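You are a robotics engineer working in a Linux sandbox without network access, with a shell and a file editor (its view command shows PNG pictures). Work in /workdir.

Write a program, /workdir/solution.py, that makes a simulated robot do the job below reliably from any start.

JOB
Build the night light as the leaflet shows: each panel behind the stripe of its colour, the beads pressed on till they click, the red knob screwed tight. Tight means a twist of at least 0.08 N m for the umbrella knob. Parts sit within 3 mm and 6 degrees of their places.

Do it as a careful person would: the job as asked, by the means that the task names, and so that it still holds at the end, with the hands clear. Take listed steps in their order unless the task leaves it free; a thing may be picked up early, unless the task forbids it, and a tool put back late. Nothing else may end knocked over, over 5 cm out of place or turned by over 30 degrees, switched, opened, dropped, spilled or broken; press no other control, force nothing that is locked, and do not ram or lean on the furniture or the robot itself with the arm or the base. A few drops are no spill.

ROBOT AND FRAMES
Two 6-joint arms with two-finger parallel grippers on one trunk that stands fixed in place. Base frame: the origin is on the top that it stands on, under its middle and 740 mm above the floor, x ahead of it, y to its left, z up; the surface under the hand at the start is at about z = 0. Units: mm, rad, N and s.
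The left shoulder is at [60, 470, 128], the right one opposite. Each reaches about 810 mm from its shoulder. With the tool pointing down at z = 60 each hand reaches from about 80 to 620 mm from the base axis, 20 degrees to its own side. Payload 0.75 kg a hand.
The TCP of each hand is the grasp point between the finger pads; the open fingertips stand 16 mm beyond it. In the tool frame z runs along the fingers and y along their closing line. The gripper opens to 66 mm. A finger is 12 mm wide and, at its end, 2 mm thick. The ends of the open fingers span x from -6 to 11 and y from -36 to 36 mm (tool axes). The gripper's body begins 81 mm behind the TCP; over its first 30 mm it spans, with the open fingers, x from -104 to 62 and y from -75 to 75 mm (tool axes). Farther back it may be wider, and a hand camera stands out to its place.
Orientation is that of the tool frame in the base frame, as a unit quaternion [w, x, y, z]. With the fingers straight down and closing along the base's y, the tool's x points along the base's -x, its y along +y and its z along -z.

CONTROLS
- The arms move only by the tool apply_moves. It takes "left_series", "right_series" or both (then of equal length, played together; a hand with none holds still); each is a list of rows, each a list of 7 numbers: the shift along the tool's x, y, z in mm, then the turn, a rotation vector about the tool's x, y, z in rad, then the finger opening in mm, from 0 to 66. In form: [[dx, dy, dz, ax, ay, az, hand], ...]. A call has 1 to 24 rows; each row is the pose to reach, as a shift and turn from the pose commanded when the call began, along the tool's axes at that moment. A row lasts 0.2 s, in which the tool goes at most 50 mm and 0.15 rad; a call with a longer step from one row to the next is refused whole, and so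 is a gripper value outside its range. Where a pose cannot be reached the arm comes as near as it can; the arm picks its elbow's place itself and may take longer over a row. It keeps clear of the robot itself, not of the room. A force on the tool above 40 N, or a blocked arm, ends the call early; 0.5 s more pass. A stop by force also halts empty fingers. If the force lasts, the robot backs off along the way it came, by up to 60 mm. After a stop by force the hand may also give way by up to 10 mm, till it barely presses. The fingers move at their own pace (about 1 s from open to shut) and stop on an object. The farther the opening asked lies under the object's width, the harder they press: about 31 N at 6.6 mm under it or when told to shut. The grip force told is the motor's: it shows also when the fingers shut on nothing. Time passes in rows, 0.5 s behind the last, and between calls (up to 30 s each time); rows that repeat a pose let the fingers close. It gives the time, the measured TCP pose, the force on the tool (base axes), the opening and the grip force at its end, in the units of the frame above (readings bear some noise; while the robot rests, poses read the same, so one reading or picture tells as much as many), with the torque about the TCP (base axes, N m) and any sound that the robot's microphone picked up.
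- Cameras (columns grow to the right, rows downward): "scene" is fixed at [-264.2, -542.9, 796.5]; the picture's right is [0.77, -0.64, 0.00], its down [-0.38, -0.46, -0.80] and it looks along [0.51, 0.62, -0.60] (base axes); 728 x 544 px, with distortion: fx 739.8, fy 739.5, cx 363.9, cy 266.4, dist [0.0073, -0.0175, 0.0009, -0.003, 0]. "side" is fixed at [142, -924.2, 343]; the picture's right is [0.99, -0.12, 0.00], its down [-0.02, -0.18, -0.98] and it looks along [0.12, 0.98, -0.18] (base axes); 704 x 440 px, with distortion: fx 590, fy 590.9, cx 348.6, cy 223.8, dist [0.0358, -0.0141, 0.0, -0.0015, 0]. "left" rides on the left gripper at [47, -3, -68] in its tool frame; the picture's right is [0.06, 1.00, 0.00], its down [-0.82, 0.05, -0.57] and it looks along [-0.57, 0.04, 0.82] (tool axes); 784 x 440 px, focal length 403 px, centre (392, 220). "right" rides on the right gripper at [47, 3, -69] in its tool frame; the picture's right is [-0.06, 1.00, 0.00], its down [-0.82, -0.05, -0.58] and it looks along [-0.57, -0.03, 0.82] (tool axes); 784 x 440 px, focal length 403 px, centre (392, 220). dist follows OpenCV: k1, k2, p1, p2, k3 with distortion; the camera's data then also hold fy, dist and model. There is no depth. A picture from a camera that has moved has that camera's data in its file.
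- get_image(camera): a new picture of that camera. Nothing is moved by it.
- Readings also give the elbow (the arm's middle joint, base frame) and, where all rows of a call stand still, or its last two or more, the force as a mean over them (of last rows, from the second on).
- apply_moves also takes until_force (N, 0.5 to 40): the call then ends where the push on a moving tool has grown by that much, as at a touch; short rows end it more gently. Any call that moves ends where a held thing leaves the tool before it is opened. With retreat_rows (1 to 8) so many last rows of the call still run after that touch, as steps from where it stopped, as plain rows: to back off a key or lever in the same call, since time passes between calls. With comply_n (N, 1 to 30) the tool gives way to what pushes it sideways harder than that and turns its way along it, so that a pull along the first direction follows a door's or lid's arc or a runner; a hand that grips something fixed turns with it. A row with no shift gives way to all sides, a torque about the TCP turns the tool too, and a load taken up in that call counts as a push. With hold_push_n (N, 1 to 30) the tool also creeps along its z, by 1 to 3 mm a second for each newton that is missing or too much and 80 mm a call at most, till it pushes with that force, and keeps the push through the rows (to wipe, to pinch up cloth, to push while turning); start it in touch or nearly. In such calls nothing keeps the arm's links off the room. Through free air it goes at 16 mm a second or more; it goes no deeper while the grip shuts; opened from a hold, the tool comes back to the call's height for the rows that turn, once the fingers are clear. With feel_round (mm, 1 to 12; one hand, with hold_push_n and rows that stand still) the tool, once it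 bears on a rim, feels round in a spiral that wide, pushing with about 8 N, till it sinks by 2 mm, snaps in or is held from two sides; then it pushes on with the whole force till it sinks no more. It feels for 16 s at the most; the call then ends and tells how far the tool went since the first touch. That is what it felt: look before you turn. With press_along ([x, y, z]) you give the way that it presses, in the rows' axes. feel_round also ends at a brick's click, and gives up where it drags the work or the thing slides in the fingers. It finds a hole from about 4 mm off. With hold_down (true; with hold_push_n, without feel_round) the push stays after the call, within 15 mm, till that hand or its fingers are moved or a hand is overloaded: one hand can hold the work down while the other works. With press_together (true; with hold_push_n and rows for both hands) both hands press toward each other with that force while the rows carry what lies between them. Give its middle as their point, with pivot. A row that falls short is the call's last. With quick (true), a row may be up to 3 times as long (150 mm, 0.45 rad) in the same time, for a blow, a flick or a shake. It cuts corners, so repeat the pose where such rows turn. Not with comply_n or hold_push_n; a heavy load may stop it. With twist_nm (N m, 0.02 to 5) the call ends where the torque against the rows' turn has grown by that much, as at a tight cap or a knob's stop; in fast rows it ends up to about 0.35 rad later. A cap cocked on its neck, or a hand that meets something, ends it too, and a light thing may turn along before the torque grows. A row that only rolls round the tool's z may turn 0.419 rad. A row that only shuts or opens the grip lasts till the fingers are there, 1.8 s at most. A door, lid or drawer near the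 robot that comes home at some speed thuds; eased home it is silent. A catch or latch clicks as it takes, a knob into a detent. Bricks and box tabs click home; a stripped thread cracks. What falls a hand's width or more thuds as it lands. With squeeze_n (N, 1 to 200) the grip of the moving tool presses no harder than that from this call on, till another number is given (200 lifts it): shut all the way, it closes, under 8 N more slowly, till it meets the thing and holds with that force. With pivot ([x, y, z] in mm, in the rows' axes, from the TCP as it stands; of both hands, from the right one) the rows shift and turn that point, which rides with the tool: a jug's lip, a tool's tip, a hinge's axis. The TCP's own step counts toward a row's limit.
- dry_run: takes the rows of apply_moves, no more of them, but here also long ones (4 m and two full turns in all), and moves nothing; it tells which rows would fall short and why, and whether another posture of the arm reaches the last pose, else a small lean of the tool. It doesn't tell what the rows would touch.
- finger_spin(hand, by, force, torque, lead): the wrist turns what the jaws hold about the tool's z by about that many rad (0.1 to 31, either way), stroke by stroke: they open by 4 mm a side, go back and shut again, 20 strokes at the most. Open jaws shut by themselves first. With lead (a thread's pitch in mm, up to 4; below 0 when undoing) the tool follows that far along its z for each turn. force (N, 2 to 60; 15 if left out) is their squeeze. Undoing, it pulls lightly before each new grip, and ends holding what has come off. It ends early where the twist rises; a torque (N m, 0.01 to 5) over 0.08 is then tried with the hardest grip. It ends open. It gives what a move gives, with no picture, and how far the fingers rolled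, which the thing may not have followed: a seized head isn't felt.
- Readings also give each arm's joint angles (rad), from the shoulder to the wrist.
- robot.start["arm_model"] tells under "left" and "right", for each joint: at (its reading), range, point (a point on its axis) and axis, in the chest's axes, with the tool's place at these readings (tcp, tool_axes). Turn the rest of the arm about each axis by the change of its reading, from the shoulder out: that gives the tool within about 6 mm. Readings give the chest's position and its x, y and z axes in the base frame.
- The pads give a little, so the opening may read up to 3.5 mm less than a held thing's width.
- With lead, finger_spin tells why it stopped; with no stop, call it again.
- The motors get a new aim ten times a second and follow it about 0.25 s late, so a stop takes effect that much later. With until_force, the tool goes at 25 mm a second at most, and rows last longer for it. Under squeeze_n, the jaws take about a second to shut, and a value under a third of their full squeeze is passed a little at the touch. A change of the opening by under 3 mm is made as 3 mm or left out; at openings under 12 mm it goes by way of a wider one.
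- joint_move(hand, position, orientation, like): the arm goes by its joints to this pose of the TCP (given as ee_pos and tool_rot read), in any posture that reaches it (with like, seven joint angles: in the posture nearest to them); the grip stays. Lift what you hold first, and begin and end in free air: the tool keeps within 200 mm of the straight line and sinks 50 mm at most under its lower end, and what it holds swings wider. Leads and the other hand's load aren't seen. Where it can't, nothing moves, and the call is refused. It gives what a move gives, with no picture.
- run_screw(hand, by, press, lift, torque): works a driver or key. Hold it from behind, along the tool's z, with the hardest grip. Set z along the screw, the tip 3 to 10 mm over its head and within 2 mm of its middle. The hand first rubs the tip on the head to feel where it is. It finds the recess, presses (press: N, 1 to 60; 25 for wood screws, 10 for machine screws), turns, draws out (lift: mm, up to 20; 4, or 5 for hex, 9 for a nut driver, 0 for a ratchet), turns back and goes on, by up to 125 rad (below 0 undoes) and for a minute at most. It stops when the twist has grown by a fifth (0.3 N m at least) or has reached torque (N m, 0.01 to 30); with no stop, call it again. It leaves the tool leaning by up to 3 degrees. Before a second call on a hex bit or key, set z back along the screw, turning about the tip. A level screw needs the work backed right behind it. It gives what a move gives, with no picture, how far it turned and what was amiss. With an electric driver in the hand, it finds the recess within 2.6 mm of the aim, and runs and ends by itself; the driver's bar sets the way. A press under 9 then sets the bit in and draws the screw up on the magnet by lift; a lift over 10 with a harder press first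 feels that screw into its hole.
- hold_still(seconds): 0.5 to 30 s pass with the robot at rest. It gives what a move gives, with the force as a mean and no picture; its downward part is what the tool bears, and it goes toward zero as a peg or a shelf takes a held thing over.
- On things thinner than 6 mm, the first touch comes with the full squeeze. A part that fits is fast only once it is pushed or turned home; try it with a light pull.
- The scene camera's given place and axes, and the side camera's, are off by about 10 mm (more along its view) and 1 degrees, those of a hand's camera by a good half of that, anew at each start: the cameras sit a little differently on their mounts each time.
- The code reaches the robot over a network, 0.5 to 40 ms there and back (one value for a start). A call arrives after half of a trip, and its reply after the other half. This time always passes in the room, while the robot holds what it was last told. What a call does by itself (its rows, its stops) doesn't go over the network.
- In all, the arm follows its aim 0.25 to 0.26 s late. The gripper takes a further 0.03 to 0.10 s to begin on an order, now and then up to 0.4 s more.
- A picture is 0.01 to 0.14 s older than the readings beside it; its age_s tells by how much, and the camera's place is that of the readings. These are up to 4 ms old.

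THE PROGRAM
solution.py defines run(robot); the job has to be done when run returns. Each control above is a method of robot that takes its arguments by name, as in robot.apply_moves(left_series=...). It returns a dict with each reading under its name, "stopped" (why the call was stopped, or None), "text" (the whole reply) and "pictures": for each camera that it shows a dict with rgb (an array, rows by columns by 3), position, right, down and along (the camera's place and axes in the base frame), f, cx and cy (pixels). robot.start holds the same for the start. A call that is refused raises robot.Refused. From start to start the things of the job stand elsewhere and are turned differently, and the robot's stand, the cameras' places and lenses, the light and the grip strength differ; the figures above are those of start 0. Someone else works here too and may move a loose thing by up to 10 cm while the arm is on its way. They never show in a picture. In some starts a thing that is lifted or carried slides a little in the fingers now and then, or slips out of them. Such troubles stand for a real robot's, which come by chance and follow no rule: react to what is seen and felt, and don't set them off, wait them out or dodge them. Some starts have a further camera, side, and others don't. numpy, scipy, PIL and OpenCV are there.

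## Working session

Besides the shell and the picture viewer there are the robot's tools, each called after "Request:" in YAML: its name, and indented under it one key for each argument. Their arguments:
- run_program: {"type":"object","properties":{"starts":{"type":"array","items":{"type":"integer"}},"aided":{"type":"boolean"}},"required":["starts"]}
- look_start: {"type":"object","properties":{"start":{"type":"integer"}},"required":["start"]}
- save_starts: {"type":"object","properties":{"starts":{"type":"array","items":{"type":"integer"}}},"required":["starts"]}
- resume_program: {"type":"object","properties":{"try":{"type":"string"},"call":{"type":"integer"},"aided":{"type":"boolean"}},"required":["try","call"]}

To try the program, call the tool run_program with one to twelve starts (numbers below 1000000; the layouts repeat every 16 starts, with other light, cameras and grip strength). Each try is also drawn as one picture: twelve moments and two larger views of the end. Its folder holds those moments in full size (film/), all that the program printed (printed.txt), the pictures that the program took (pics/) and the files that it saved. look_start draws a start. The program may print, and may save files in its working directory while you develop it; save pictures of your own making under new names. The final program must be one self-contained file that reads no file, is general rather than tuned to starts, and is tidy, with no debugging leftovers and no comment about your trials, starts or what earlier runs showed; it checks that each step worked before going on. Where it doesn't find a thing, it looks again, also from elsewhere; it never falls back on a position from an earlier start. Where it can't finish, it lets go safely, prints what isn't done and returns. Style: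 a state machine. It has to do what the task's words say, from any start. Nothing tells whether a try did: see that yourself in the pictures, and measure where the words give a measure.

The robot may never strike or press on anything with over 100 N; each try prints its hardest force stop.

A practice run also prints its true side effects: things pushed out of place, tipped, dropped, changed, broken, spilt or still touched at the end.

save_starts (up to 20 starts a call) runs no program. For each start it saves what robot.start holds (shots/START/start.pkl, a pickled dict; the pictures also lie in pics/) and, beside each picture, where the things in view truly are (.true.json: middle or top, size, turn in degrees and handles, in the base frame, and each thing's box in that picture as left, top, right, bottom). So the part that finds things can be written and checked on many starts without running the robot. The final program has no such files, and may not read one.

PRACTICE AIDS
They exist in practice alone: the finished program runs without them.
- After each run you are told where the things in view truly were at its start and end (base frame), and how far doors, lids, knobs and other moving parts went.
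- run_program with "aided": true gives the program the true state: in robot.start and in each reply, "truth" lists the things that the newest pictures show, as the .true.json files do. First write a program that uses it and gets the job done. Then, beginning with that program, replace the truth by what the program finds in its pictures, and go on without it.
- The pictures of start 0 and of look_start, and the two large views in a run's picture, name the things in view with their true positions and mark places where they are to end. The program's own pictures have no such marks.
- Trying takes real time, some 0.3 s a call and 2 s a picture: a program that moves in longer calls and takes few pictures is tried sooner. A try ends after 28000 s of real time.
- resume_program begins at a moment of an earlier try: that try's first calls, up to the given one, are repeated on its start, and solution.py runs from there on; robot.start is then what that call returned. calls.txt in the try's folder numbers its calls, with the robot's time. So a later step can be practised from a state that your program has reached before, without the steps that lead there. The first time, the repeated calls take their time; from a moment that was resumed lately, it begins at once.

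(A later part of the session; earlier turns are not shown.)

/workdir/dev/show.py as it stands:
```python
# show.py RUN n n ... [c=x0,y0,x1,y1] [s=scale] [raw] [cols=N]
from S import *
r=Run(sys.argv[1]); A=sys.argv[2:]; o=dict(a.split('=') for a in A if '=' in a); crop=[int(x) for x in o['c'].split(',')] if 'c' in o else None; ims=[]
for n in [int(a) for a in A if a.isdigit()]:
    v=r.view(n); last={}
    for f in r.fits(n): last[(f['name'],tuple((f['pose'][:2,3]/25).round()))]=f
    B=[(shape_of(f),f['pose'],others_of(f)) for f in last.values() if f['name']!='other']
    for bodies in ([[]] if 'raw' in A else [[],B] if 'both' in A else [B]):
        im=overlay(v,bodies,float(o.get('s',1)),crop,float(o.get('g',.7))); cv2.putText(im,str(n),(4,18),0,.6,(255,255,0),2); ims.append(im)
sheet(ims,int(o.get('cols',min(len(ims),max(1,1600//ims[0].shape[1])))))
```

```bash
cd /workdir; grep -n '>>\|!!' runs/020_start5/trace.txt | cut -c1-200; awk '/== .* release pink/,/== .* seek/' runs/020_start5/trace.txt | cut -c1-170 | head -30; echo; grep -n '>>\|!!' runs/020_start6/trace.txt | cut -c1-200;  awk '/== .* line_up bead 2/,/== .* bring bead 2/' runs/020_start6/trace.txt | grep -v 'check_load\|refit post' | cut -c1-170 | head -50
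```

```text
525:  >> pink panel, inspect: the part does not sit right
535:  >> pink panel, take: the part is not between the fingers
552:  >> pink panel, seek: the part is nowhere to be seen
569:  >> pink panel, seek: the part is nowhere to be seen
571:  >> Not done: pink panel, roof, bead, bead, bead, bead, knob
572:  >> left 7 calls 389 sim 483.6 real 461
== 295 t=310 real=342 release pink panel 3
  move#296 release x1 to [295.  144.2  97.5] err [ 0.22  0.22 -0.34  0.19 -0.07  0.1 ] F [ 0.   0.6 -0.2] gap 3.0 off [-1.11  0.23 -0.27]
  move#298 release x1 to [295.  144.1 130.3] err [ 0.26  0.44  0.23  0.04 -0.17  0.2 ] F [ 0.6  0.2 -4.4] gap 23.0
== 298 t=314 real=346 inspect pink panel 3
    fit#299 refit pink panel v1 s0.36 n55 [ 0.46 -0.29 -0.21 -0.22  0.    0.96]
    fit#299 inspect pink panel v1 s0.72 n65 [-0.25 -2.84  2.97 -1.88  0.46 -0.13]
  >> pink panel, inspect: the part does not sit right
== 299 t=314 real=347 recover pink panel 3
  move#300 get_clear x1 to [295.1 144.2 140.8] err [ 0.44 -0.08  0.2  -0.04 -0.02  0.17] F [ 0.6 -0.5 -3.7] gap 23.0
== 300 t=314 real=347 choose pink panel 3
== 300 t=314 real=347 approach pink panel 3
  move#301 travel x3 to [293.6 143.4 132.8] err [ 0.11 -0.21  0.64  0.01  0.06 -0.08] F [-3.3  5.  -1.6] gap 23.0
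    fit#303 locate pink panel v1 s0.82 n77 [-0.46 -1.19 -0.59 -0.77  0.05 -0.15]
== 303 t=316 real=349 take pink panel 3
  move#304 take x1 to [294.1 144.5 107.2] err [ 0.22 -0.85  0.75 -0.09  0.13  0.05] F [ 1.1 -0.4  2.9] gap 23.0
    fit#305 refit pink panel v1 s0.35 n68 [-0.54 -0.68 -0.25 -0.4  -0.02  0.24]
  >> pink panel, take: the part is not between the fingers
== 305 t=318 real=351 recover pink panel 3
  move#306 get_clear x1 to [293.8 142.7 117.9] err [ 0.51  0.32 -0.68 -0.07 -0.    0.1 ] F [ 1.  -0.2 -3.9] gap 23.0
== 306 t=319 real=351 choose pink panel 3
== 306 t=319 real=351 seek pink panel 3

687:  !! 412 apply_moves None heard: snap
754:  !! 446 apply_moves None heard: snap
807:  >> bead, inspect: the part does not sit right
855:  !! 497 apply_moves None heard: snap
954:  >> bead, insert: the part does not go in
961:  >> bead, bring: the seat cannot be reached
969:  >> bead, bring: the seat cannot be reached
977:  >> bead, bring: the seat cannot be reached
983:  >> bead, bring: the seat cannot be reached
990:  >> bead, bring: the seat cannot be reached
998:  >> bead, bring: the seat cannot be reached
1000:  >> Not done: bead, bead, knob
1001:  >> left 3 calls 551 sim 559.8 real 645
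== 461 t=493 real=527 line_up bead 2
  move#462 line_up x1 to [269.6 147.5 155.4] err [ 0.24  0.11 -1.22 -0.21 -0.13 -0.02] F [-0.4 -0.4  2.7] gap 14.8 off [ 0.29  0.02 17.77]
  move#463 line_up x1 to [269.6 147.5 149.9] err [ 0.08  0.8  -1.32  0.11  0.03  0.  ] F [-0.8  2.3  0.1] gap 14.8 off [ 0.07  0.84 12.18]
    fit#464 refit roof v1 s0.95 n37 [ 0.1  -0.09  1.01 -0.08 -0.05  0.25]
== 464 t=495 real=529 insert bead 2
  move#465 lower_to x1 to [269.3 147.2 145.9] err [-0.11  0.37 -1.21 -0.08 -0.01 -0.18] F [-3.   4.6 -2.5] gap 14.8 off [-0.1   0.33  4.79]
    fit#466 refit roof v1 s0.89 n35 [-0.18  0.26  0.85 -0.05  0.03 -0.38]
  move#467 lower_to x1 to [269.3 147.2 140.3] err [ 0.37 -0.08 -1.12  0.24 -0.03  0.09] F [-0.8  0.   1.9] gap 14.8 off [ 0.38  0.03 -0.81]
    fit#468 refit roof v1 s0.92 n36 [-0.16  0.    1.11 -0.05  0.05  0.09]
== 468 t=497 real=533 release bead 2
  move#469 release x1 to [269.6 147.6 139.5] err [-0.07 -0.22 -0.56  0.1   0.04  0.12] F [ 0.5  0.4 -2.8] gap 14.8 off [ 0.12 -4.05  0.2 ]
  move#471 release x1 to [269.5 144.4 181.9] err [-0.47 -0.43  1.2  -0.13 -0.08  0.04] F [ 0.7 -2.  -2.8] gap 34.8
== 471 t=500 real=537 inspect bead 2
    fit#472 refit bead v1 s0.29 n52 [ 0.38  2.59 -0.04 -0.   -0.02 -0.  ]
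    fit#472 inspect bead v1 s0.94 n32 [-0.23  0.89  0.9  -0.24 -0.1   0.  ]
  >> bead, inspect: the part does not sit right
== 472 t=500 real=537 recover bead 2
  move#473 get_clear x1 to [268.8 143.8 193. ] err [-0.51 -0.72  0.91  0.01  0.1   0.2 ] F [ 1.1 -0.9 -3.1] gap 34.8
== 473 t=501 real=538 choose bead 2
== 473 t=501 real=539 approach bead 2
  move#474 travel x2 to [163.  235.4  63.8] err [ 0.87 -0.92  1.82 -0.33 -0.09  0.26] F [ 1.3 -4.2 -0.1] gap 34.8
    fit#476 locate bead v1 s0.88 n52 [-0.18 -0.08 -0.62 -0.02 -0.04  0.  ]
== 476 t=507 real=544 take bead 2
  move#477 take x1 to [162.8 235.4  28.2] err [ 0.37  0.16  0.37 -0.09 -0.11  0.2 ] F [ 0.3 -1.8  2.5] gap 34.8
    fit#478 refit bead v1 s0.79 n52 [ 0.36 -0.19 -0.4  -0.02 -0.01  0.  ]
  move#479 take x1 to [163.1 235.3  21.6] err [-0.07  0.69 -0.22  0.13  0.04  0.11] F [-0.7 -0.5  3.3] gap 34.8
    fit#480 refit bead v1 s0.75 n52 [-0.02  0.44  0.15  0.02 -0.02  0.  ]
  move#483 get_clear x1 to [162.6 236.3  42.6] err [-0.25  0.57  0.71  0.16  0.11  0.02] F [ 0.6 -1.1 -4.6] gap 14.6
== 484 t=511 real=549 bring bead 2
== 487 t=518 real=555 line_up bead 2
  move#488 line_up x1 to [267.4 145.4 162.9] err [ 0.02 -0.5  -0.44 -0.04  0.08  0.14] F [-2.3  5.9 -2. ] gap 14.6 off [-0.04 -0.52 18.55]
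  move#489 line_up x1 to [267.4 145.4 157.4] err [ 0.51 -0.42 -0.25 -0.04  0.09  0.07] F [0.4 0.2 2.3] gap 14.6 off [ 0.46 -0.44 13.24]
    fit#490 refit roof v1 s1.00 n42 [-0.26  0.11  1.15 -0.15 -0.19  0.02]
  move#491 line_up x1 to [268.7 148.7 157. ] err [ 0.03 -0.7   0.58  0.29 -0.19 -0.12] F [ 3.2 -5.7  0.4] gap 14.6 off [ 0.11 -0.58 19.6 ]
  move#492 line_up x1 to [268.7 148.7 151.5] err [ 1.2  -1.07  1.94 -0.29 -0.31 -0.19] F [-0.2 -2.2  8.8] gap 14.6 off [ 1.33 -1.2  15.44]
    fit#493 refit roof v1 s0.89 n38 [ 0.43 -0.28  0.75 -0.1  -0.06  0.48]
  move#494 line_up x1 to [268.8 147.4 156.2] err [-0.04  1.55 -0.07  0.25 -0.06 -0.05] F [ 3.9 -5.8  2.1] gap 14.6 off [-0.01  1.65 18.95]
  move#495 line_up x1 to [268.8 147.4 150.7] err [ 0.27 -0.38  2.8  -0.46 -0.25 -0.04] F [0.5 0.5 9. ] gap 14.6 off [ 0.37 -0.56 16.28]
    fit#496 refit roof v1 s0.90 n39 [ 0.15 -0.47  0.8  -0.12 -0.09 -0.03]
== 496 t=524 real=566 insert bead 2
  !! 497 apply_moves None heard: snap
  move#497 lower_to x1 to [268.6 147.1 143.1] err [ 1.4  -2.68  8.88 -1.24 -0.72 -0.08] F [ 0.  -0.6 19.1] gap 14.6 off [ 1.68 -3.17 14.83]
    fit#498 refit roof v1 s1.00 n40 [ 0.09 -1.6   0.93 -0.05 -0.06  0.57]
  move#499 lower_to7 x1 to [268.6 146.5 141.1] err [ 0.66 -1.99  7.82 -1.   -0.75 -0.12] F [-1.1 -0.4 20.7] gap 14.6 off [ 0.94 -2.36 13.77]
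    fit#500 refit roof v1 s1.00 n36 [-0.14  0.26  0.79 -0.02 -0.06  0.02]
  move#501 insert x1 to [269.4 144.9 154.1] err [-0.06 -0.4   0.17  0.24  0.26 -0.01] F [ 0.9 -1.6 -3.2] gap 14.4 off [ 0.85 -2.31 19.18]
== 501 t=528 real=574 line_up bead 2
  move#502 line_up x1 to [268.7 146.6 154.1] err [-0.5  -0.61 -0.1  -0.09 -0.09  0.23] F [-3.2  4.7 -1.5] gap 14.4 off [-0.49 -0.64 18.89]
  move#503 line_up x1 to [268.7 146.6 148.6] err [-0.31 -0.63  0.2  -0.19 -0.14  0.07] F [0.1 0.7 5.6] gap 14.4 off [-0.26 -0.69 13.69]
    fit#504 refit roof v1 s0.94 n35 [-0.17  1.7   0.71 -0.08 -0.07 -0.9 ]
```

View /workdir/runs/020_start6/film.png

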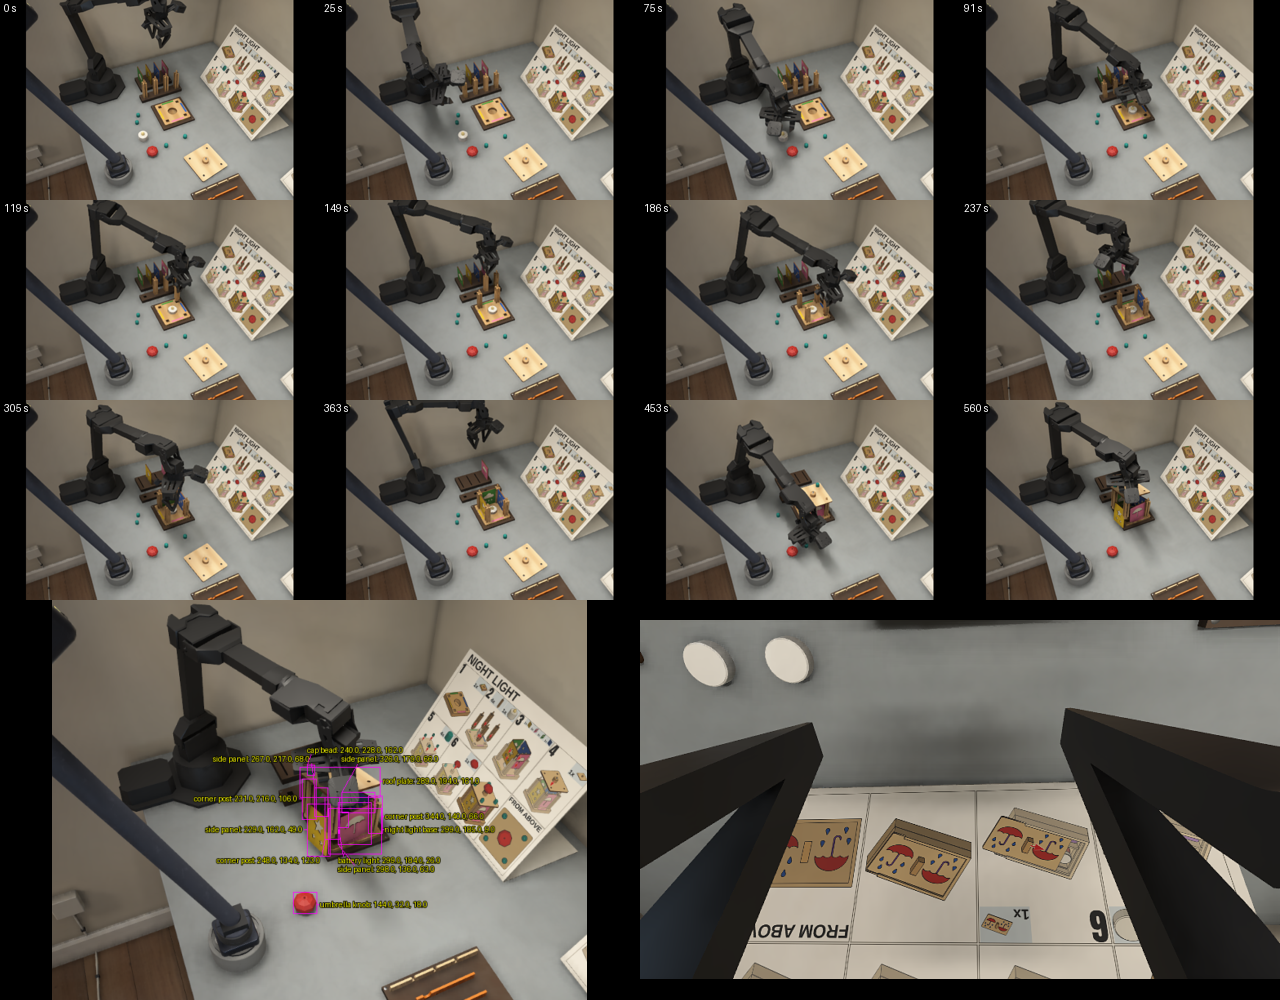

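```bash
cd /workdir; for r in 5 6; do grep -B1 'fit#.* inspect ' runs/020_start$r/trace.txt | grep -v '^--' | awk '{printf "%s", $0; if (NR%2==0) print ""}' | sed 's/  */ /g' | cut -c1-170; done; grep 'refit post' runs/020_start6/trace.txt | awk '{print $1,$5,$6,$7,$8,$9,$10}' | sed -n '/fit#39/,$p' | grep -v ' n0 ' | head -20; cd dev; N=$(grep 'inspect .* panel v' ../runs/020_start5/trace.txt | sed 's/.*fit#\([0-9]*\).*/\1/' | tr '\n' ' '); python3 show.py 020_start5 $N both c=260,0,520,330 cols=4 s=1.4
```

```text
 fit#58 refit light v1 s0.87 n164 [-0.4 -0.35 0.62 0.2 -0.01 -0. ] fit#58 inspect light v1 s0.88 n164 [-0.02 0.13 0.07 0.21 0.04 -0.49]
 fit#92 refit post v1 s0.79 n378 [-0.01 -0.14 0.28 0.04 -0.15 -0.21] fit#92 inspect post v1 s0.79 n378 [-0. 0. 0.16 0.01 -0.04 0.01]
 fit#128 refit post v1 s0.83 n341 [ 0.05 -0.43 0.84 0.06 -0.09 -0.08] fit#128 inspect post v1 s0.82 n341 [-0.03 -0. 0.25 0.01 -0.05 -0.01]
 fit#153 refit post v1 s0.77 n378 [ 0.03 -0.04 0.99 -0.03 -0.07 -0.31] fit#153 inspect post v1 s0.77 n378 [-0.04 -0.02 0.31 0.01 -0.05 0.01]
 fit#178 refit post v1 s0.70 n379 [ 0.01 -0.54 0.26 -0.02 -0.16 0.02] fit#178 inspect post v1 s0.71 n379 [-0.01 -0.01 0.18 0.01 -0.04 0.03]
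 fit#209 refit blue panel v1 s0.90 n59 [1.36 0.01 0.37 0.07 0.02 0.15] fit#209 inspect blue panel v1 s0.96 n57 [ 0.07 0.01 0.84 0.08 -0.97 -0.14]
 fit#239 refit green panel v1 s0.85 n67 [-1.66 -0.04 0.7 -0.03 -0.02 0.18] fit#239 inspect green panel v1 s0.72 n60 [-0.01 -0.98 0.59 -0.69 0.55 -0.12]
 fit#272 refit yellow panel v1 s0.83 n70 [-1.73 -0.36 0.51 -0.05 -0.05 0.02] fit#272 inspect yellow panel v1 s0.80 n71 [-0.24 -0. -0.34 0.02 -0.16 0.06]
 fit#299 refit pink panel v1 s0.36 n55 [ 0.46 -0.29 -0.21 -0.22 0. 0.96] fit#299 inspect pink panel v1 s0.72 n65 [-0.25 -2.84 2.97 -1.88 0.46 -0.13]
 fit#57 refit light v1 s0.88 n164 [ 0.3 0.46 0.11 0.17 -0.19 -0. ] fit#57 inspect light v1 s0.88 n164 [ 0.06 0.06 0.03 0.1 -0.12 -0.08]
 fit#101 refit post v1 s0.83 n332 [ 0.24 0.01 0.25 0.04 -0.11 -0.16] fit#101 inspect post v1 s0.82 n332 [ 0. 0. 0.08 0. -0.02 0. ]
 fit#126 refit post v1 s0.81 n329 [-0.16 0.64 0.44 0.05 -0.1 0.01] fit#126 inspect post v1 s0.81 n329 [-0. 0.01 0.13 0.01 -0.03 -0. ]
 fit#154 refit post v1 s0.81 n329 [ 0.08 0.03 0.51 -0.02 -0.08 -0.14] fit#154 inspect post v1 s0.82 n329 [-0.01 -0.01 0.14 0. -0.02 -0. ]
 fit#188 refit post v1 s0.77 n335 [ 0.47 -0.33 0.37 0.04 -0.12 0.19] fit#188 inspect post v1 s0.77 n335 [-0. 0.01 0.15 0.01 -0.03 0.02]
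 fit#219 refit blue panel v1 s0.96 n45 [ 0.94 -0.1 0.12 0.28 0.05 -0.02] fit#219 inspect blue panel v1 s0.91 n47 [-0.01 0.04 0.01 0.03 0.02 -0.01]
 fit#265 refit green panel v1 s0.74 n53 [ 0.72 0.32 1.49 -0.26 0.18 0.71] fit#265 inspect green panel v1 s0.79 n58 [ 0.1 -0.16 0.79 -0.16 0.35 -0.08]
 fit#318 refit yellow panel v1 s0.89 n47 [ 0.76 -0.06 0.39 -0.11 0.01 -0.02] fit#318 inspect yellow panel v1 s0.89 n47 [ 0.03 -0.02 0.02 -0.02 -0.02 0.01]
 fit#352 refit pink panel v1 s0.83 n47 [-0.46 -0.02 0.39 0.15 0.01 -0.01] fit#352 inspect pink panel v1 s0.85 n47 [-0.03 0.02 0.03 0.02 0.03 0.02]
 fit#378 refit roof v1 s0.89 n213 [-1.17 0.58 1.4 -0.11 -0.18 0.15] fit#378 inspect roof v1 s0.89 n213 [-0.01 0. 0.01 -0.01 -0.01 0. ]
 fit#405 refit bead v1 s0.96 n52 [ 0.09 -1.52 0.4 0.01 -0.05 -0. ] fit#405 inspect bead v1 s0.92 n52 [ 0.05 0.08 0.36 -0.19 -0.46 -0.24]
 fit#440 refit bead v1 s0.94 n52 [-0.39 0.35 0.44 0.05 -0.01 0. ] fit#440 inspect bead v1 s0.98 n52 [ 0.01 0.17 0.48 0.31 -0.28 0.11]
 fit#472 refit bead v1 s0.29 n52 [ 0.38 2.59 -0.04 -0. -0.02 -0. ] fit#472 inspect bead v1 s0.94 n32 [-0.23 0.89 0.9 -0.24 -0.1 0. ]
fit#392 s0.54 n26 [-2.74 1.39 -0.34 -0.09
fit#427 s0.85 n47 [-0.42 -0.56 0.03 0.09
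fit#434 s1.00 n1 [ 0. 0.09 -0.
fit#461 s1.00 n1 [-0.86 0.02 -0. -0.
```

View /workdir/v/a.png

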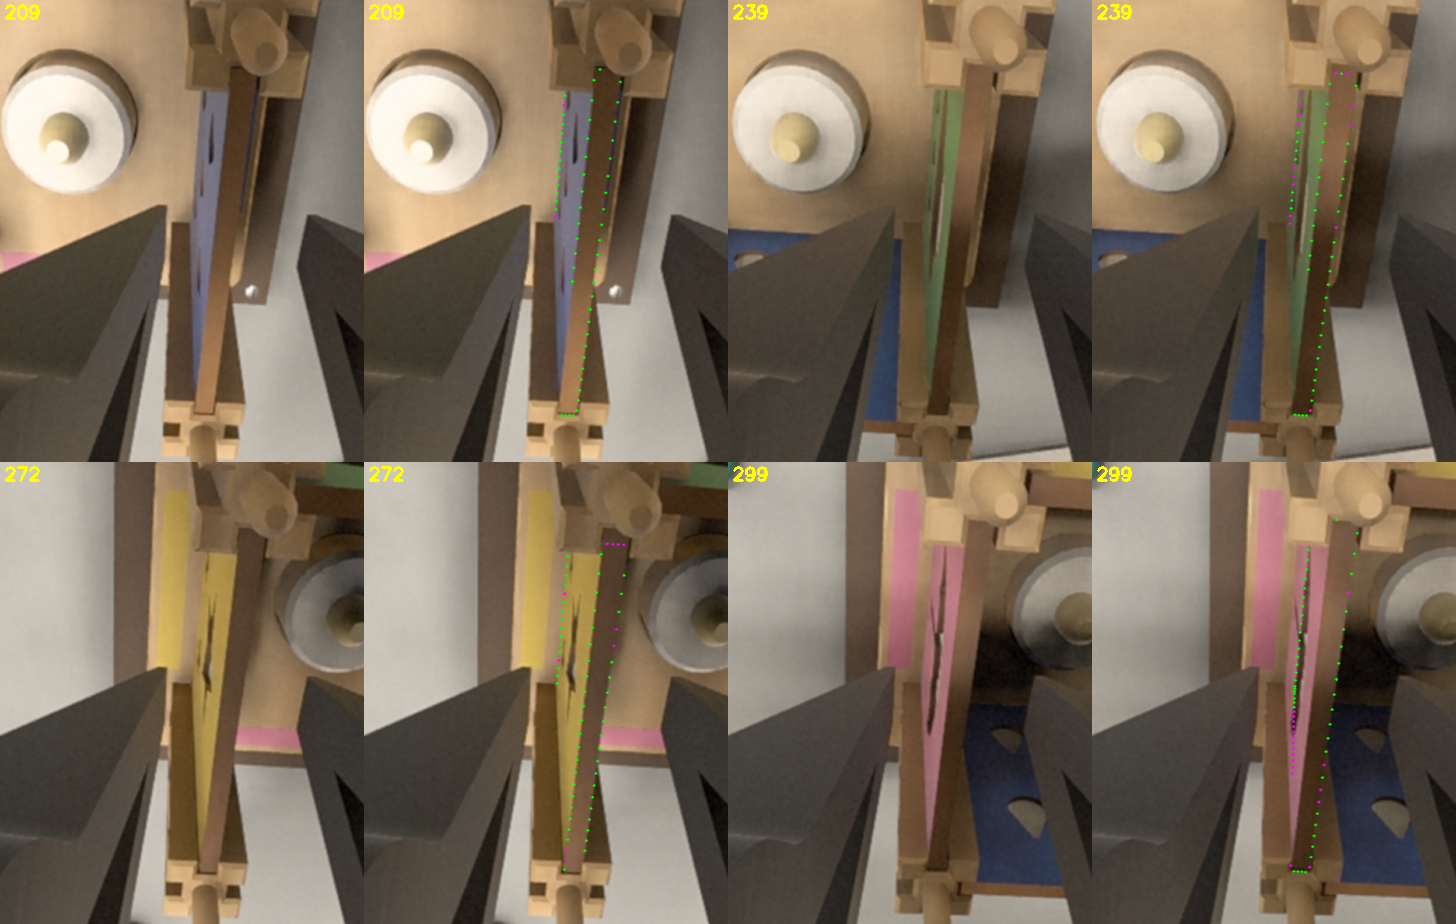

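```bash
cd /workdir && wc -l src/* dev/*.py && cat src/70_job.py
```

```text
    93 src/10_geometry.py
   112 src/20_shapes.py
   162 src/25_parts.py
   188 src/30_vision.py
    55 src/35_colour.py
    56 src/37_finder.py
    58 src/40_arm.py
    57 src/45_calibration.py
   208 src/47_motion.py
    79 src/50_planning.py
    72 src/55_setup.py
   120 src/60_bench.py
   420 src/70_job.py
   114 dev/S.py
    13 dev/an1.py
    13 dev/an10.py
    24 dev/an2.py
    37 dev/an3.py
    54 dev/an4.py
    61 dev/an5.py
    22 dev/an6.py
    13 dev/an6b.py
    26 dev/an7.py
     6 dev/an8.py
    19 dev/an9.py
    15 dev/build.py
    30 dev/cal_dev.py
     5 dev/ed.py
    95 dev/eng0.py
    40 dev/exp1.py
    33 dev/exp2.py
    29 dev/exp2b.py
    11 dev/exp3.py
    35 dev/exp4.py
     4 dev/exp5.py
   100 dev/harness.py
    19 dev/k1.py
    12 dev/k2.py
    18 dev/k3.py
    34 dev/lib0.py
    12 dev/mont.py
    11 dev/rep.py
    11 dev/sheet.py
    10 dev/show.py
    26 dev/t1.py
    10 dev/t10.py
    25 dev/t11.py
    22 dev/t11b.py
     6 dev/t12.py
    20 dev/t13.py
    14 dev/t14.py
    19 dev/t15.py
     9 dev/t16.py
    13 dev/t17.py
     8 dev/t18.py
    37 dev/t2.py
     8 dev/t3.py
     5 dev/t4.py
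     7 dev/t5.py
     6 dev/t6.py
    12 dev/t7.py
    18 dev/t8.py
    31 dev/t8b.py
     8 dev/t9.py
    42 dev/tour.py
    37 dev/tour2.py
     6 dev/tr.py
  2995 total


# --------------------------------------------------------------------- job

TIGHT = 0.2     # N m: well over the twist asked for, and far from stripping the thread


def leaning(yaw, tilt):
    """The pads' frame with the camera looking toward yaw and the fingers leant by tilt, away from it."""
    return hand_pose(0, yaw, rot(Z * yaw) @ Y * -tilt)


def back_off(kind):
    """How far the hand draws back till its fingertips are well above a part."""
    return max(kind.top - kind.pinch[2] + 14, 55 - kind.pinch[2])


class Job:
    """The state machine: each state does one step and returns the next state."""

    def __init__(self, robot):
        self.robot = robot
        self.arm = Arm(robot, 'left')
        self.bench = None
        self.todo = list(LEAFLET)
        self.part = None            # the part being worked on
        self.grasp = None           # where the hand is to take it
        self.held = None            # its pose in the hand, while it is held
        self.in_hand = []           # the pictures that show it held like that
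        self.turn = np.eye(4)       # which way round it goes into its seat
        self.tries = self.troubles = 0

    def step(self, state):
        try:
            return state()
        except (Trouble, self.robot.Refused) as trouble:
            print(f'{self.kind.name if self.todo else "end"}, {state.__name__}: {trouble}')
            self.troubles += 1
            if state == self.give_up:
                return None
            return self.recover if self.troubles < 8 else self.give_up

    @property
    def kind(self):
        return self.todo[0][0]

    @property
    def load(self):
        return [] if self.held is None else [Body(self.kind.shape, self.arm.hand @ self.held)]

    @property
    def wide(self):
        return min(self.kind.width + 19, OPEN)

    @property
    def gripping(self):
        return self.held is not None and self.arm.gap > self.kind.width - 3.6

    @property
    def clicked(self):
        """How many beads are clicked on, going by the sounds."""
        return self.arm.sounds.count('snap') - self.arm.sounds.count('pop')

    # Getting about.

    def space(self, opening=0):
        load = None if self.held is None else Body(self.kind.shape, self.held)
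        return Space(self.arm, self.bench.bodies(), max(self.arm.gap, opening), load)

    def move(self, *goals, **options):
        stopped = self.arm.move(*goals, **options)
        if stopped:
            raise Trouble(f'the move was stopped ({stopped})')

    def travel(self, goal, opening=None):
        way = self.space(opening or 0).route(self.arm.hand, goal)
        if way is None:
            raise Trouble('there is no free way')
        self.move(*way, opening=opening)
        with contextlib.suppress(self.robot.Refused):
            self.arm.jump(goal)

    def get_clear(self, least):
        """Draw the hand away till there is room round it: straight up with a part, else along the fingers."""
        hand, space = self.arm.hand, self.space()
        ways = [self.arm.backed(hand, by) if self.held is None else shifted(hand, Z * by) for by in least + np.arange(0, 120, 8)]
        self.move(next((way for way in ways if space.clearance(way) >= 6), ways[0]), stride=12)

    def best_hand(self, options, part, back, marks, opening):
        """Of (pose of the hand, cost, tag) the one that is free, handy and lets the camera see the marks."""
        arm, bodies = self.arm, self.bench.bodies(part)
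        space, spin = Space(arm, bodies, opening), arm.polar(arm.hand)[5]
        best = None
        for hand, cost, tag in sorted(options, key=lambda option: option[1]):
            if best and cost >= best[0]:
                break
            if not space.clearance(hand):
                continue
            way = [hand, arm.backed(hand, back / 2), arm.backed(hand, back)]
            clearance = min(10, *map(space.clearance, way))
            if clearance:
                own, elbow = arm.polar(hand)[5], min(arm.posture(stop)[2] for stop in way)
                cost += 10 / clearance - 1 + 0.15 * abs(own - spin) + 0.1 * own ** 2 + 5 * max(0.95 - elbow, 0)
                cost += 5 * (1 - share_in_sight(way[1], marks, bodies))
                if not best or cost < best[0]:
                    best = cost, hand, tag
        return best

    def plan_grasp(self, part):
        kind = part.kind
        options = []
        for yaw, tilt in itertools.product(kind.flats if len(kind.flats) else np.arange(24) * 15 * DEG, span(kind.tilt, 10 * DEG)):
            pinch = rot(Z * yaw) @ kind.pinch
            cost = 4 * abs(tilt) + (kind is ROOF) * np.cos(2 * yaw) ** 2
            options.append((part.pose @ pose(pinch) @ leaning(yaw, tilt) @ inv(PADS), cost, part))
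        marks = carry(part.pose, kind.shape.skin[::9] * [1, 1, 0.8] + 4 * Z)
        return self.best_hand(options, part, back_off(kind), marks, self.wide)

    # The part in the hand.

    def hand_at(self, height):
        """Where the hand has the part that high over its seat."""
        return shifted(self.bench.seat(*self.todo[0]), Z * height) @ self.turn @ inv(self.held)

    def off_seat(self):
        """How far the part in the hand is from its seat."""
        return carry(self.arm.hand, self.held[:3, 3]) - self.bench.seat(*self.todo[0])[:3, 3]

    def check_load(self, view):
        """See how the part lies in the fingers now."""
        if not self.gripping:
            raise Trouble('the part is not in the fingers')
        shape, bodies = self.kind.shape, [Body(shape, inv(view.hand) @ frame) for shape, frame in self.bench.bodies()]
        view = view.seen_from(view.hand)
        still = fit([view], shape, self.held, [0.1] * 3 + [0.002] * 3, bodies, (1.5,), PADS)
        play = [2, 0.5, 2, 0.015, 0.04, 0.02]
        moved = fit([view], shape, self.held, play, bodies, (12, 8, 4, 2.5, 1.5), PADS)
        if max(still.share, moved.share) < 0.65:
            start = search([view], shape, self.held, twist_grid(x=(9, 1), z=(14, 1), ry=(0.36, 0.03)), 2, bodies, PADS)
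            moved = max(moved, fit([view], shape, start, play, bodies, (8, 4, 2.5, 1.5), PADS), key=lambda found: found.share)
        if moved.share > still.share + 0.06:
            self.held, self.in_hand = moved.pose, [view]
        else:
            self.in_hand = self.in_hand[-3:] + [view]
            self.held = fit(self.in_hand, shape, self.held, np.array(play) / 4, bodies, (2.5, 1.5), PADS).pose

    def sight_seat(self):
        view = self.arm.look()
        self.check_load(view)
        self.bench.review([view], *self.todo[0], self.load)

    def lower_to(self, height, stride):
        """Lower the part till it is that high over its seat; tells whether it got there."""
        for push in (0, 7):
            self.move(self.hand_at(height), stride=stride, push=push)
            self.sight_seat()
            short = self.off_seat()[2] - max(height, self.kind.perch)
            if short < 1:
                break
        return short < 2.5

    def tamp(self, bead):
        """Bear down on a bead with the shut fingertips, harder and harder, till it clicks."""
        arm, clicked = self.arm, self.clicked

        def over(yaw):
            return hand_pose(carry(bead.pose, Z * BEAD.top), yaw) @ inv(TIPS)

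        best = self.best_hand([(over(yaw), 0, yaw) for yaw in np.arange(24) * 15 * DEG], bead, 25,
                              carry(bead.pose, ring(8, 9, 8)), 0)
        if not best:
            raise Trouble('the bead cannot be reached')
        self.travel(shifted(best[1], Z * 25), 0)
        self.bench.refit([arm.look()], bead)
        hand = over(best[2])
        for _ in range(3):
            self.move(shifted(hand, Z * 8), shifted(hand, Z * 2.5), stride=5)
            if norm(arm.hand[:2, 3] - hand[:2, 3]) < 1.2:
                break
        for push in (4, 14, 19, 24, 29):
            if arm.move(hand, push=push) or self.clicked > clicked or arm.hand[2, 3] < hand[2, 3] - 4:
                break
        self.move(shifted(hand, Z * 28), stride=8)

    # The states.

    def start(self):
        park(Arm(self.robot, 'right'))
        plate, views = calibrate(self.arm)
        self.bench = Bench(plate, self.arm.shoulder)
        for lookout in lookouts(self.arm)[1:7][::-1]:
            self.move(lookout)
            views.append(self.arm.look())
        for kind in (POST, *PANELS, LIGHT, ROOF, KNOB, BEAD):
            self.bench.discover(views, kind)
        return self.choose

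    def choose(self):
        """Pick the handiest part of the kind that comes next."""
        parts = [part for part in self.bench.waiting(self.kind) if part.pose is not None]
        if not parts:
            return self.seek
        plans = [plan for plan in map(self.plan_grasp, parts) if plan]
        if not plans:
            for part in parts:
                part.lose(part.pose)
            raise Trouble('the part cannot be reached')
        _, self.grasp, self.part = min(plans, key=lambda plan: plan[0])
        return self.approach

    def seek(self):
        """Look for the part where it was last, then all over the table."""
        arm, views = self.arm, []
        near = [aimed(part.last * [1, 1, 0], arm.polar(pose(part.last))[1] + spin, (0, 0), 280)
                for part in self.bench.waiting(self.kind) if part.last is not None for spin in (-1.2, 1.2)]
        far = sorted(lookouts(arm), key=lambda hand: arm.stretch(arm.polar(hand), arm.polar(arm.hand)))
        for lookout in near + far:
            if self.space(OPEN).clearance(lookout) >= 10:
                self.travel(lookout, OPEN)
                views.append(arm.look())
                self.bench.discover(views, self.kind)
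                if any(part.pose is not None for part in self.bench.waiting(self.kind)):
                    return self.choose
        self.troubles += 3
        raise Trouble('the part is nowhere to be seen')

    def approach(self):
        """Go over the part and see whether it is still there."""
        part, before = self.part, self.part.pose
        self.travel(self.arm.backed(self.grasp, back_off(self.kind)), self.wide)
        view = self.arm.look()
        found = locate([view], self.kind, before, 4, self.bench.bodies(part), known=True)
        if found.share < 0.5:
            part.lose(before)
            self.bench.discover([view], self.kind, part.last)
            return self.choose
        part.pose = found.pose
        self.bench.follow(view)
        self.grasp = found.pose @ inv(before) @ self.grasp
        if part.pose is None or not Space(self.arm, self.bench.bodies(part), self.wide).clearance(self.grasp):
            return self.choose
        return self.take

    def take(self):
        part, arm = self.part, self.arm
        relative = inv(part.pose) @ self.grasp
        self.move(arm.backed(self.grasp, 8), stride=20)
        if self.bench.refit([arm.look()], part) < 0.4:
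            part.lose(part.pose)
            raise Trouble('the part is not between the fingers')
        for _ in range(2):
            goal = arm.backed(part.pose @ relative, 1)
            self.move(goal, stride=4)
            if norm(arm.hand[:3, 3] - goal[:3, 3]) < 1.5:
                break
        self.bench.refit([arm.look()], part)
        arm.grip(0)
        view = arm.look()
        held = inv(view.hand) @ part.pose
        self.held, self.in_hand = shifted(held, -Y * held[1, 3]), []
        part.lose(part.pose)
        self.check_load(view)
        self.get_clear(22)
        self.check_load(arm.look())
        return self.bring

    def bring(self):
        """Choose which way round the part goes in, and carry it over its seat."""
        kind, options = self.kind, []
        hover = kind.entry + 14 + (PIN_TOP - POST_TOP) * (kind in PANELS)
        for yaw in np.arange(0, 2 * np.pi - 0.01, kind.period if kind.period and kind is not KNOB else 15 * DEG):
            self.turn = upright((0, 0, 0), yaw)
            if self.arm.posture(self.hand_at(hover)) is not None:
                options.append((self.hand_at(kind.perch), 0, self.turn))
        marks = carry(self.bench.seat(*self.todo[0]), ring(kind.radius, 3, 12))
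        best = self.best_hand(options, None, back_off(kind), marks, self.wide)
        if not best:
            raise Trouble('the seat cannot be reached')
        self.turn, self.tries = best[2], 0
        self.travel(self.hand_at(hover))
        self.sight_seat()
        return self.line_up

    def line_up(self):
        """Bring the part just over its seat."""
        entry = self.kind.entry
        for _ in range(4):
            self.move(self.hand_at(entry + 8), stride=6)
            self.move(self.hand_at(entry + 2.5), stride=3)
            self.sight_seat()
            if norm(self.off_seat()[:2]) < self.kind.leeway:
                break
        return self.insert

    def insert(self):
        kind = self.kind
        for height in sorted({max(height, kind.perch - 1) for height in (kind.entry - 5, kind.entry - 20, -1)}, reverse=True):
            if not self.lower_to(height, 4 if height > kind.entry - 21 else 10):
                self.tries += 1
                if self.tries > 3:
                    raise Trouble('the part does not go in')
                self.move(shifted(self.arm.hand, Z * (kind.entry + 8 - self.off_seat()[2])), stride=8)
                return self.line_up
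        return self.release

    def release(self):
        arm, part = self.arm, self.part
        self.move(arm.hand)
        part.pose, self.held = arm.hand @ self.held, None
        part.slot, part.level = self.todo[0][1], PLATE_TOP + self.kind.level + self.kind.perch
        arm.grip(self.wide)
        self.move(arm.backed(arm.hand, back_off(self.kind)), stride=14)
        return self.inspect

    def inspect(self):
        """See that the part stayed in its seat when it was let go."""
        part, view = self.part, self.arm.look()
        seat = shifted(self.bench.seat(*self.todo[0]), Z * self.kind.perch) @ self.turn
        self.bench.refit([view], part)
        found = fit([view], self.kind.shape, part.pose, [1, 1, 2, 0.02, 0.02, 0.02], self.bench.bodies(part), (8, 4, 2.5, 1.5))
        if found.share < 0.4:
            part.lose(seat)
            raise Trouble('the part is not in its seat')
        if norm(found.pose[:2, 3] - seat[:2, 3]) > 3 or found.pose[2, 3] > seat[2, 3] + 3 or lean_of(found.pose) > 4 * DEG:
            part.pose, part.level, part.slot = found.pose, found.pose[2, 3], None
            raise Trouble('the part does not sit right')
        self.tries = 0
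        return {BEAD: self.press, KNOB: self.screw}.get(self.kind, self.advance)

    def press(self):
        while self.clicked <= self.part.slot:
            self.tries += 1
            if self.tries > 3:
                self.part.slot = None
                raise Trouble('the bead does not click')
            self.tamp(self.part)
        self.part.level = PLATE_TOP + BEAD.level
        return self.advance

    def screw(self):
        """Take the knob from straight above and give it a few turns."""
        arm, knob = self.arm, self.part

        def round_it():
            hands = [hand_pose(carry(knob.pose, Z * 22), yaw_of(knob.pose) + flat) for flat in KNOB.flats]
            return min(hands, key=lambda hand: abs(arm.polar(hand)[5]))

        def sight(sunk=0.0):
            guess = upright(knob.pose[:3, 3] - Z * sunk, yaw_of(knob.pose))
            found = locate([arm.look()], KNOB, guess, 3.6, self.bench.bodies(knob))
            if found.share < 0.5:
                knob.lose(knob.pose)
                raise Trouble('the knob is not on the stud')
            knob.pose, knob.level = found.pose, found.pose[2, 3]
            return knob.level - self.bench.seat(KNOB, 0)[2, 3]

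        self.tries += 1
        if self.tries > 8:
            self.troubles += 3
            raise Trouble('the knob does not get tight')
        if norm(arm.hand[:3, 3] - round_it()[:3, 3]) > 15:
            self.travel(shifted(round_it(), Z * 35), self.wide)
            sight()
        self.move(shifted(round_it(), Z * 8), stride=10)
        arm.jump(shifted(round_it(), Z * 6))
        self.move(round_it(), stride=3)
        tight = arm.spin(3, TIGHT)
        if sight(PITCH * abs(arm.reply['fingers rolled']) / (2 * np.pi)) > 3:
            if tight:
                arm.spin(-1, 2 * TIGHT)
                sight()
            return self.screw
        if not tight:
            return self.screw
        arm.jump(shifted(arm.hand, Z * 6))
        self.get_clear(35)
        return self.advance

    def advance(self):
        self.todo.pop(0)
        self.part, self.troubles = None, 0
        return self.choose if self.todo else self.finish

    def finish(self):
        """Press home again any bead that was heard to come loose, and take the hand away."""
        for slot in range(4):
            if self.clicked < 4:
                self.tamp(self.bench.fitted(BEAD, slot))
        self.travel(lookouts(self.arm)[8], OPEN)
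        print('The night light is built.' if self.clicked >= 4 else 'Not done: a bead did not click.')
        return None

    def recover(self):
        """Get the hand clear, then go on from what it still holds."""
        arm = self.arm
        if self.bench is None:
            return self.start
        if self.held is not None:
            arm.grip(0)
            if not self.gripping:
                self.part.lose(arm.hand)
                self.held = None
        self.get_clear(10)
        if self.held is not None:
            self.check_load(arm.look())
            return self.bring
        if not self.todo:
            return self.finish
        return self.choose if self.part is None or self.part.slot is None else self.inspect

    def give_up(self):
        print('Not done:', ', '.join(kind.name for kind, _ in self.todo) or 'the last check')
        return None


def run(robot):
    job = Job(robot)
    state = job.start
    while state:
        state = job.step(state)
```

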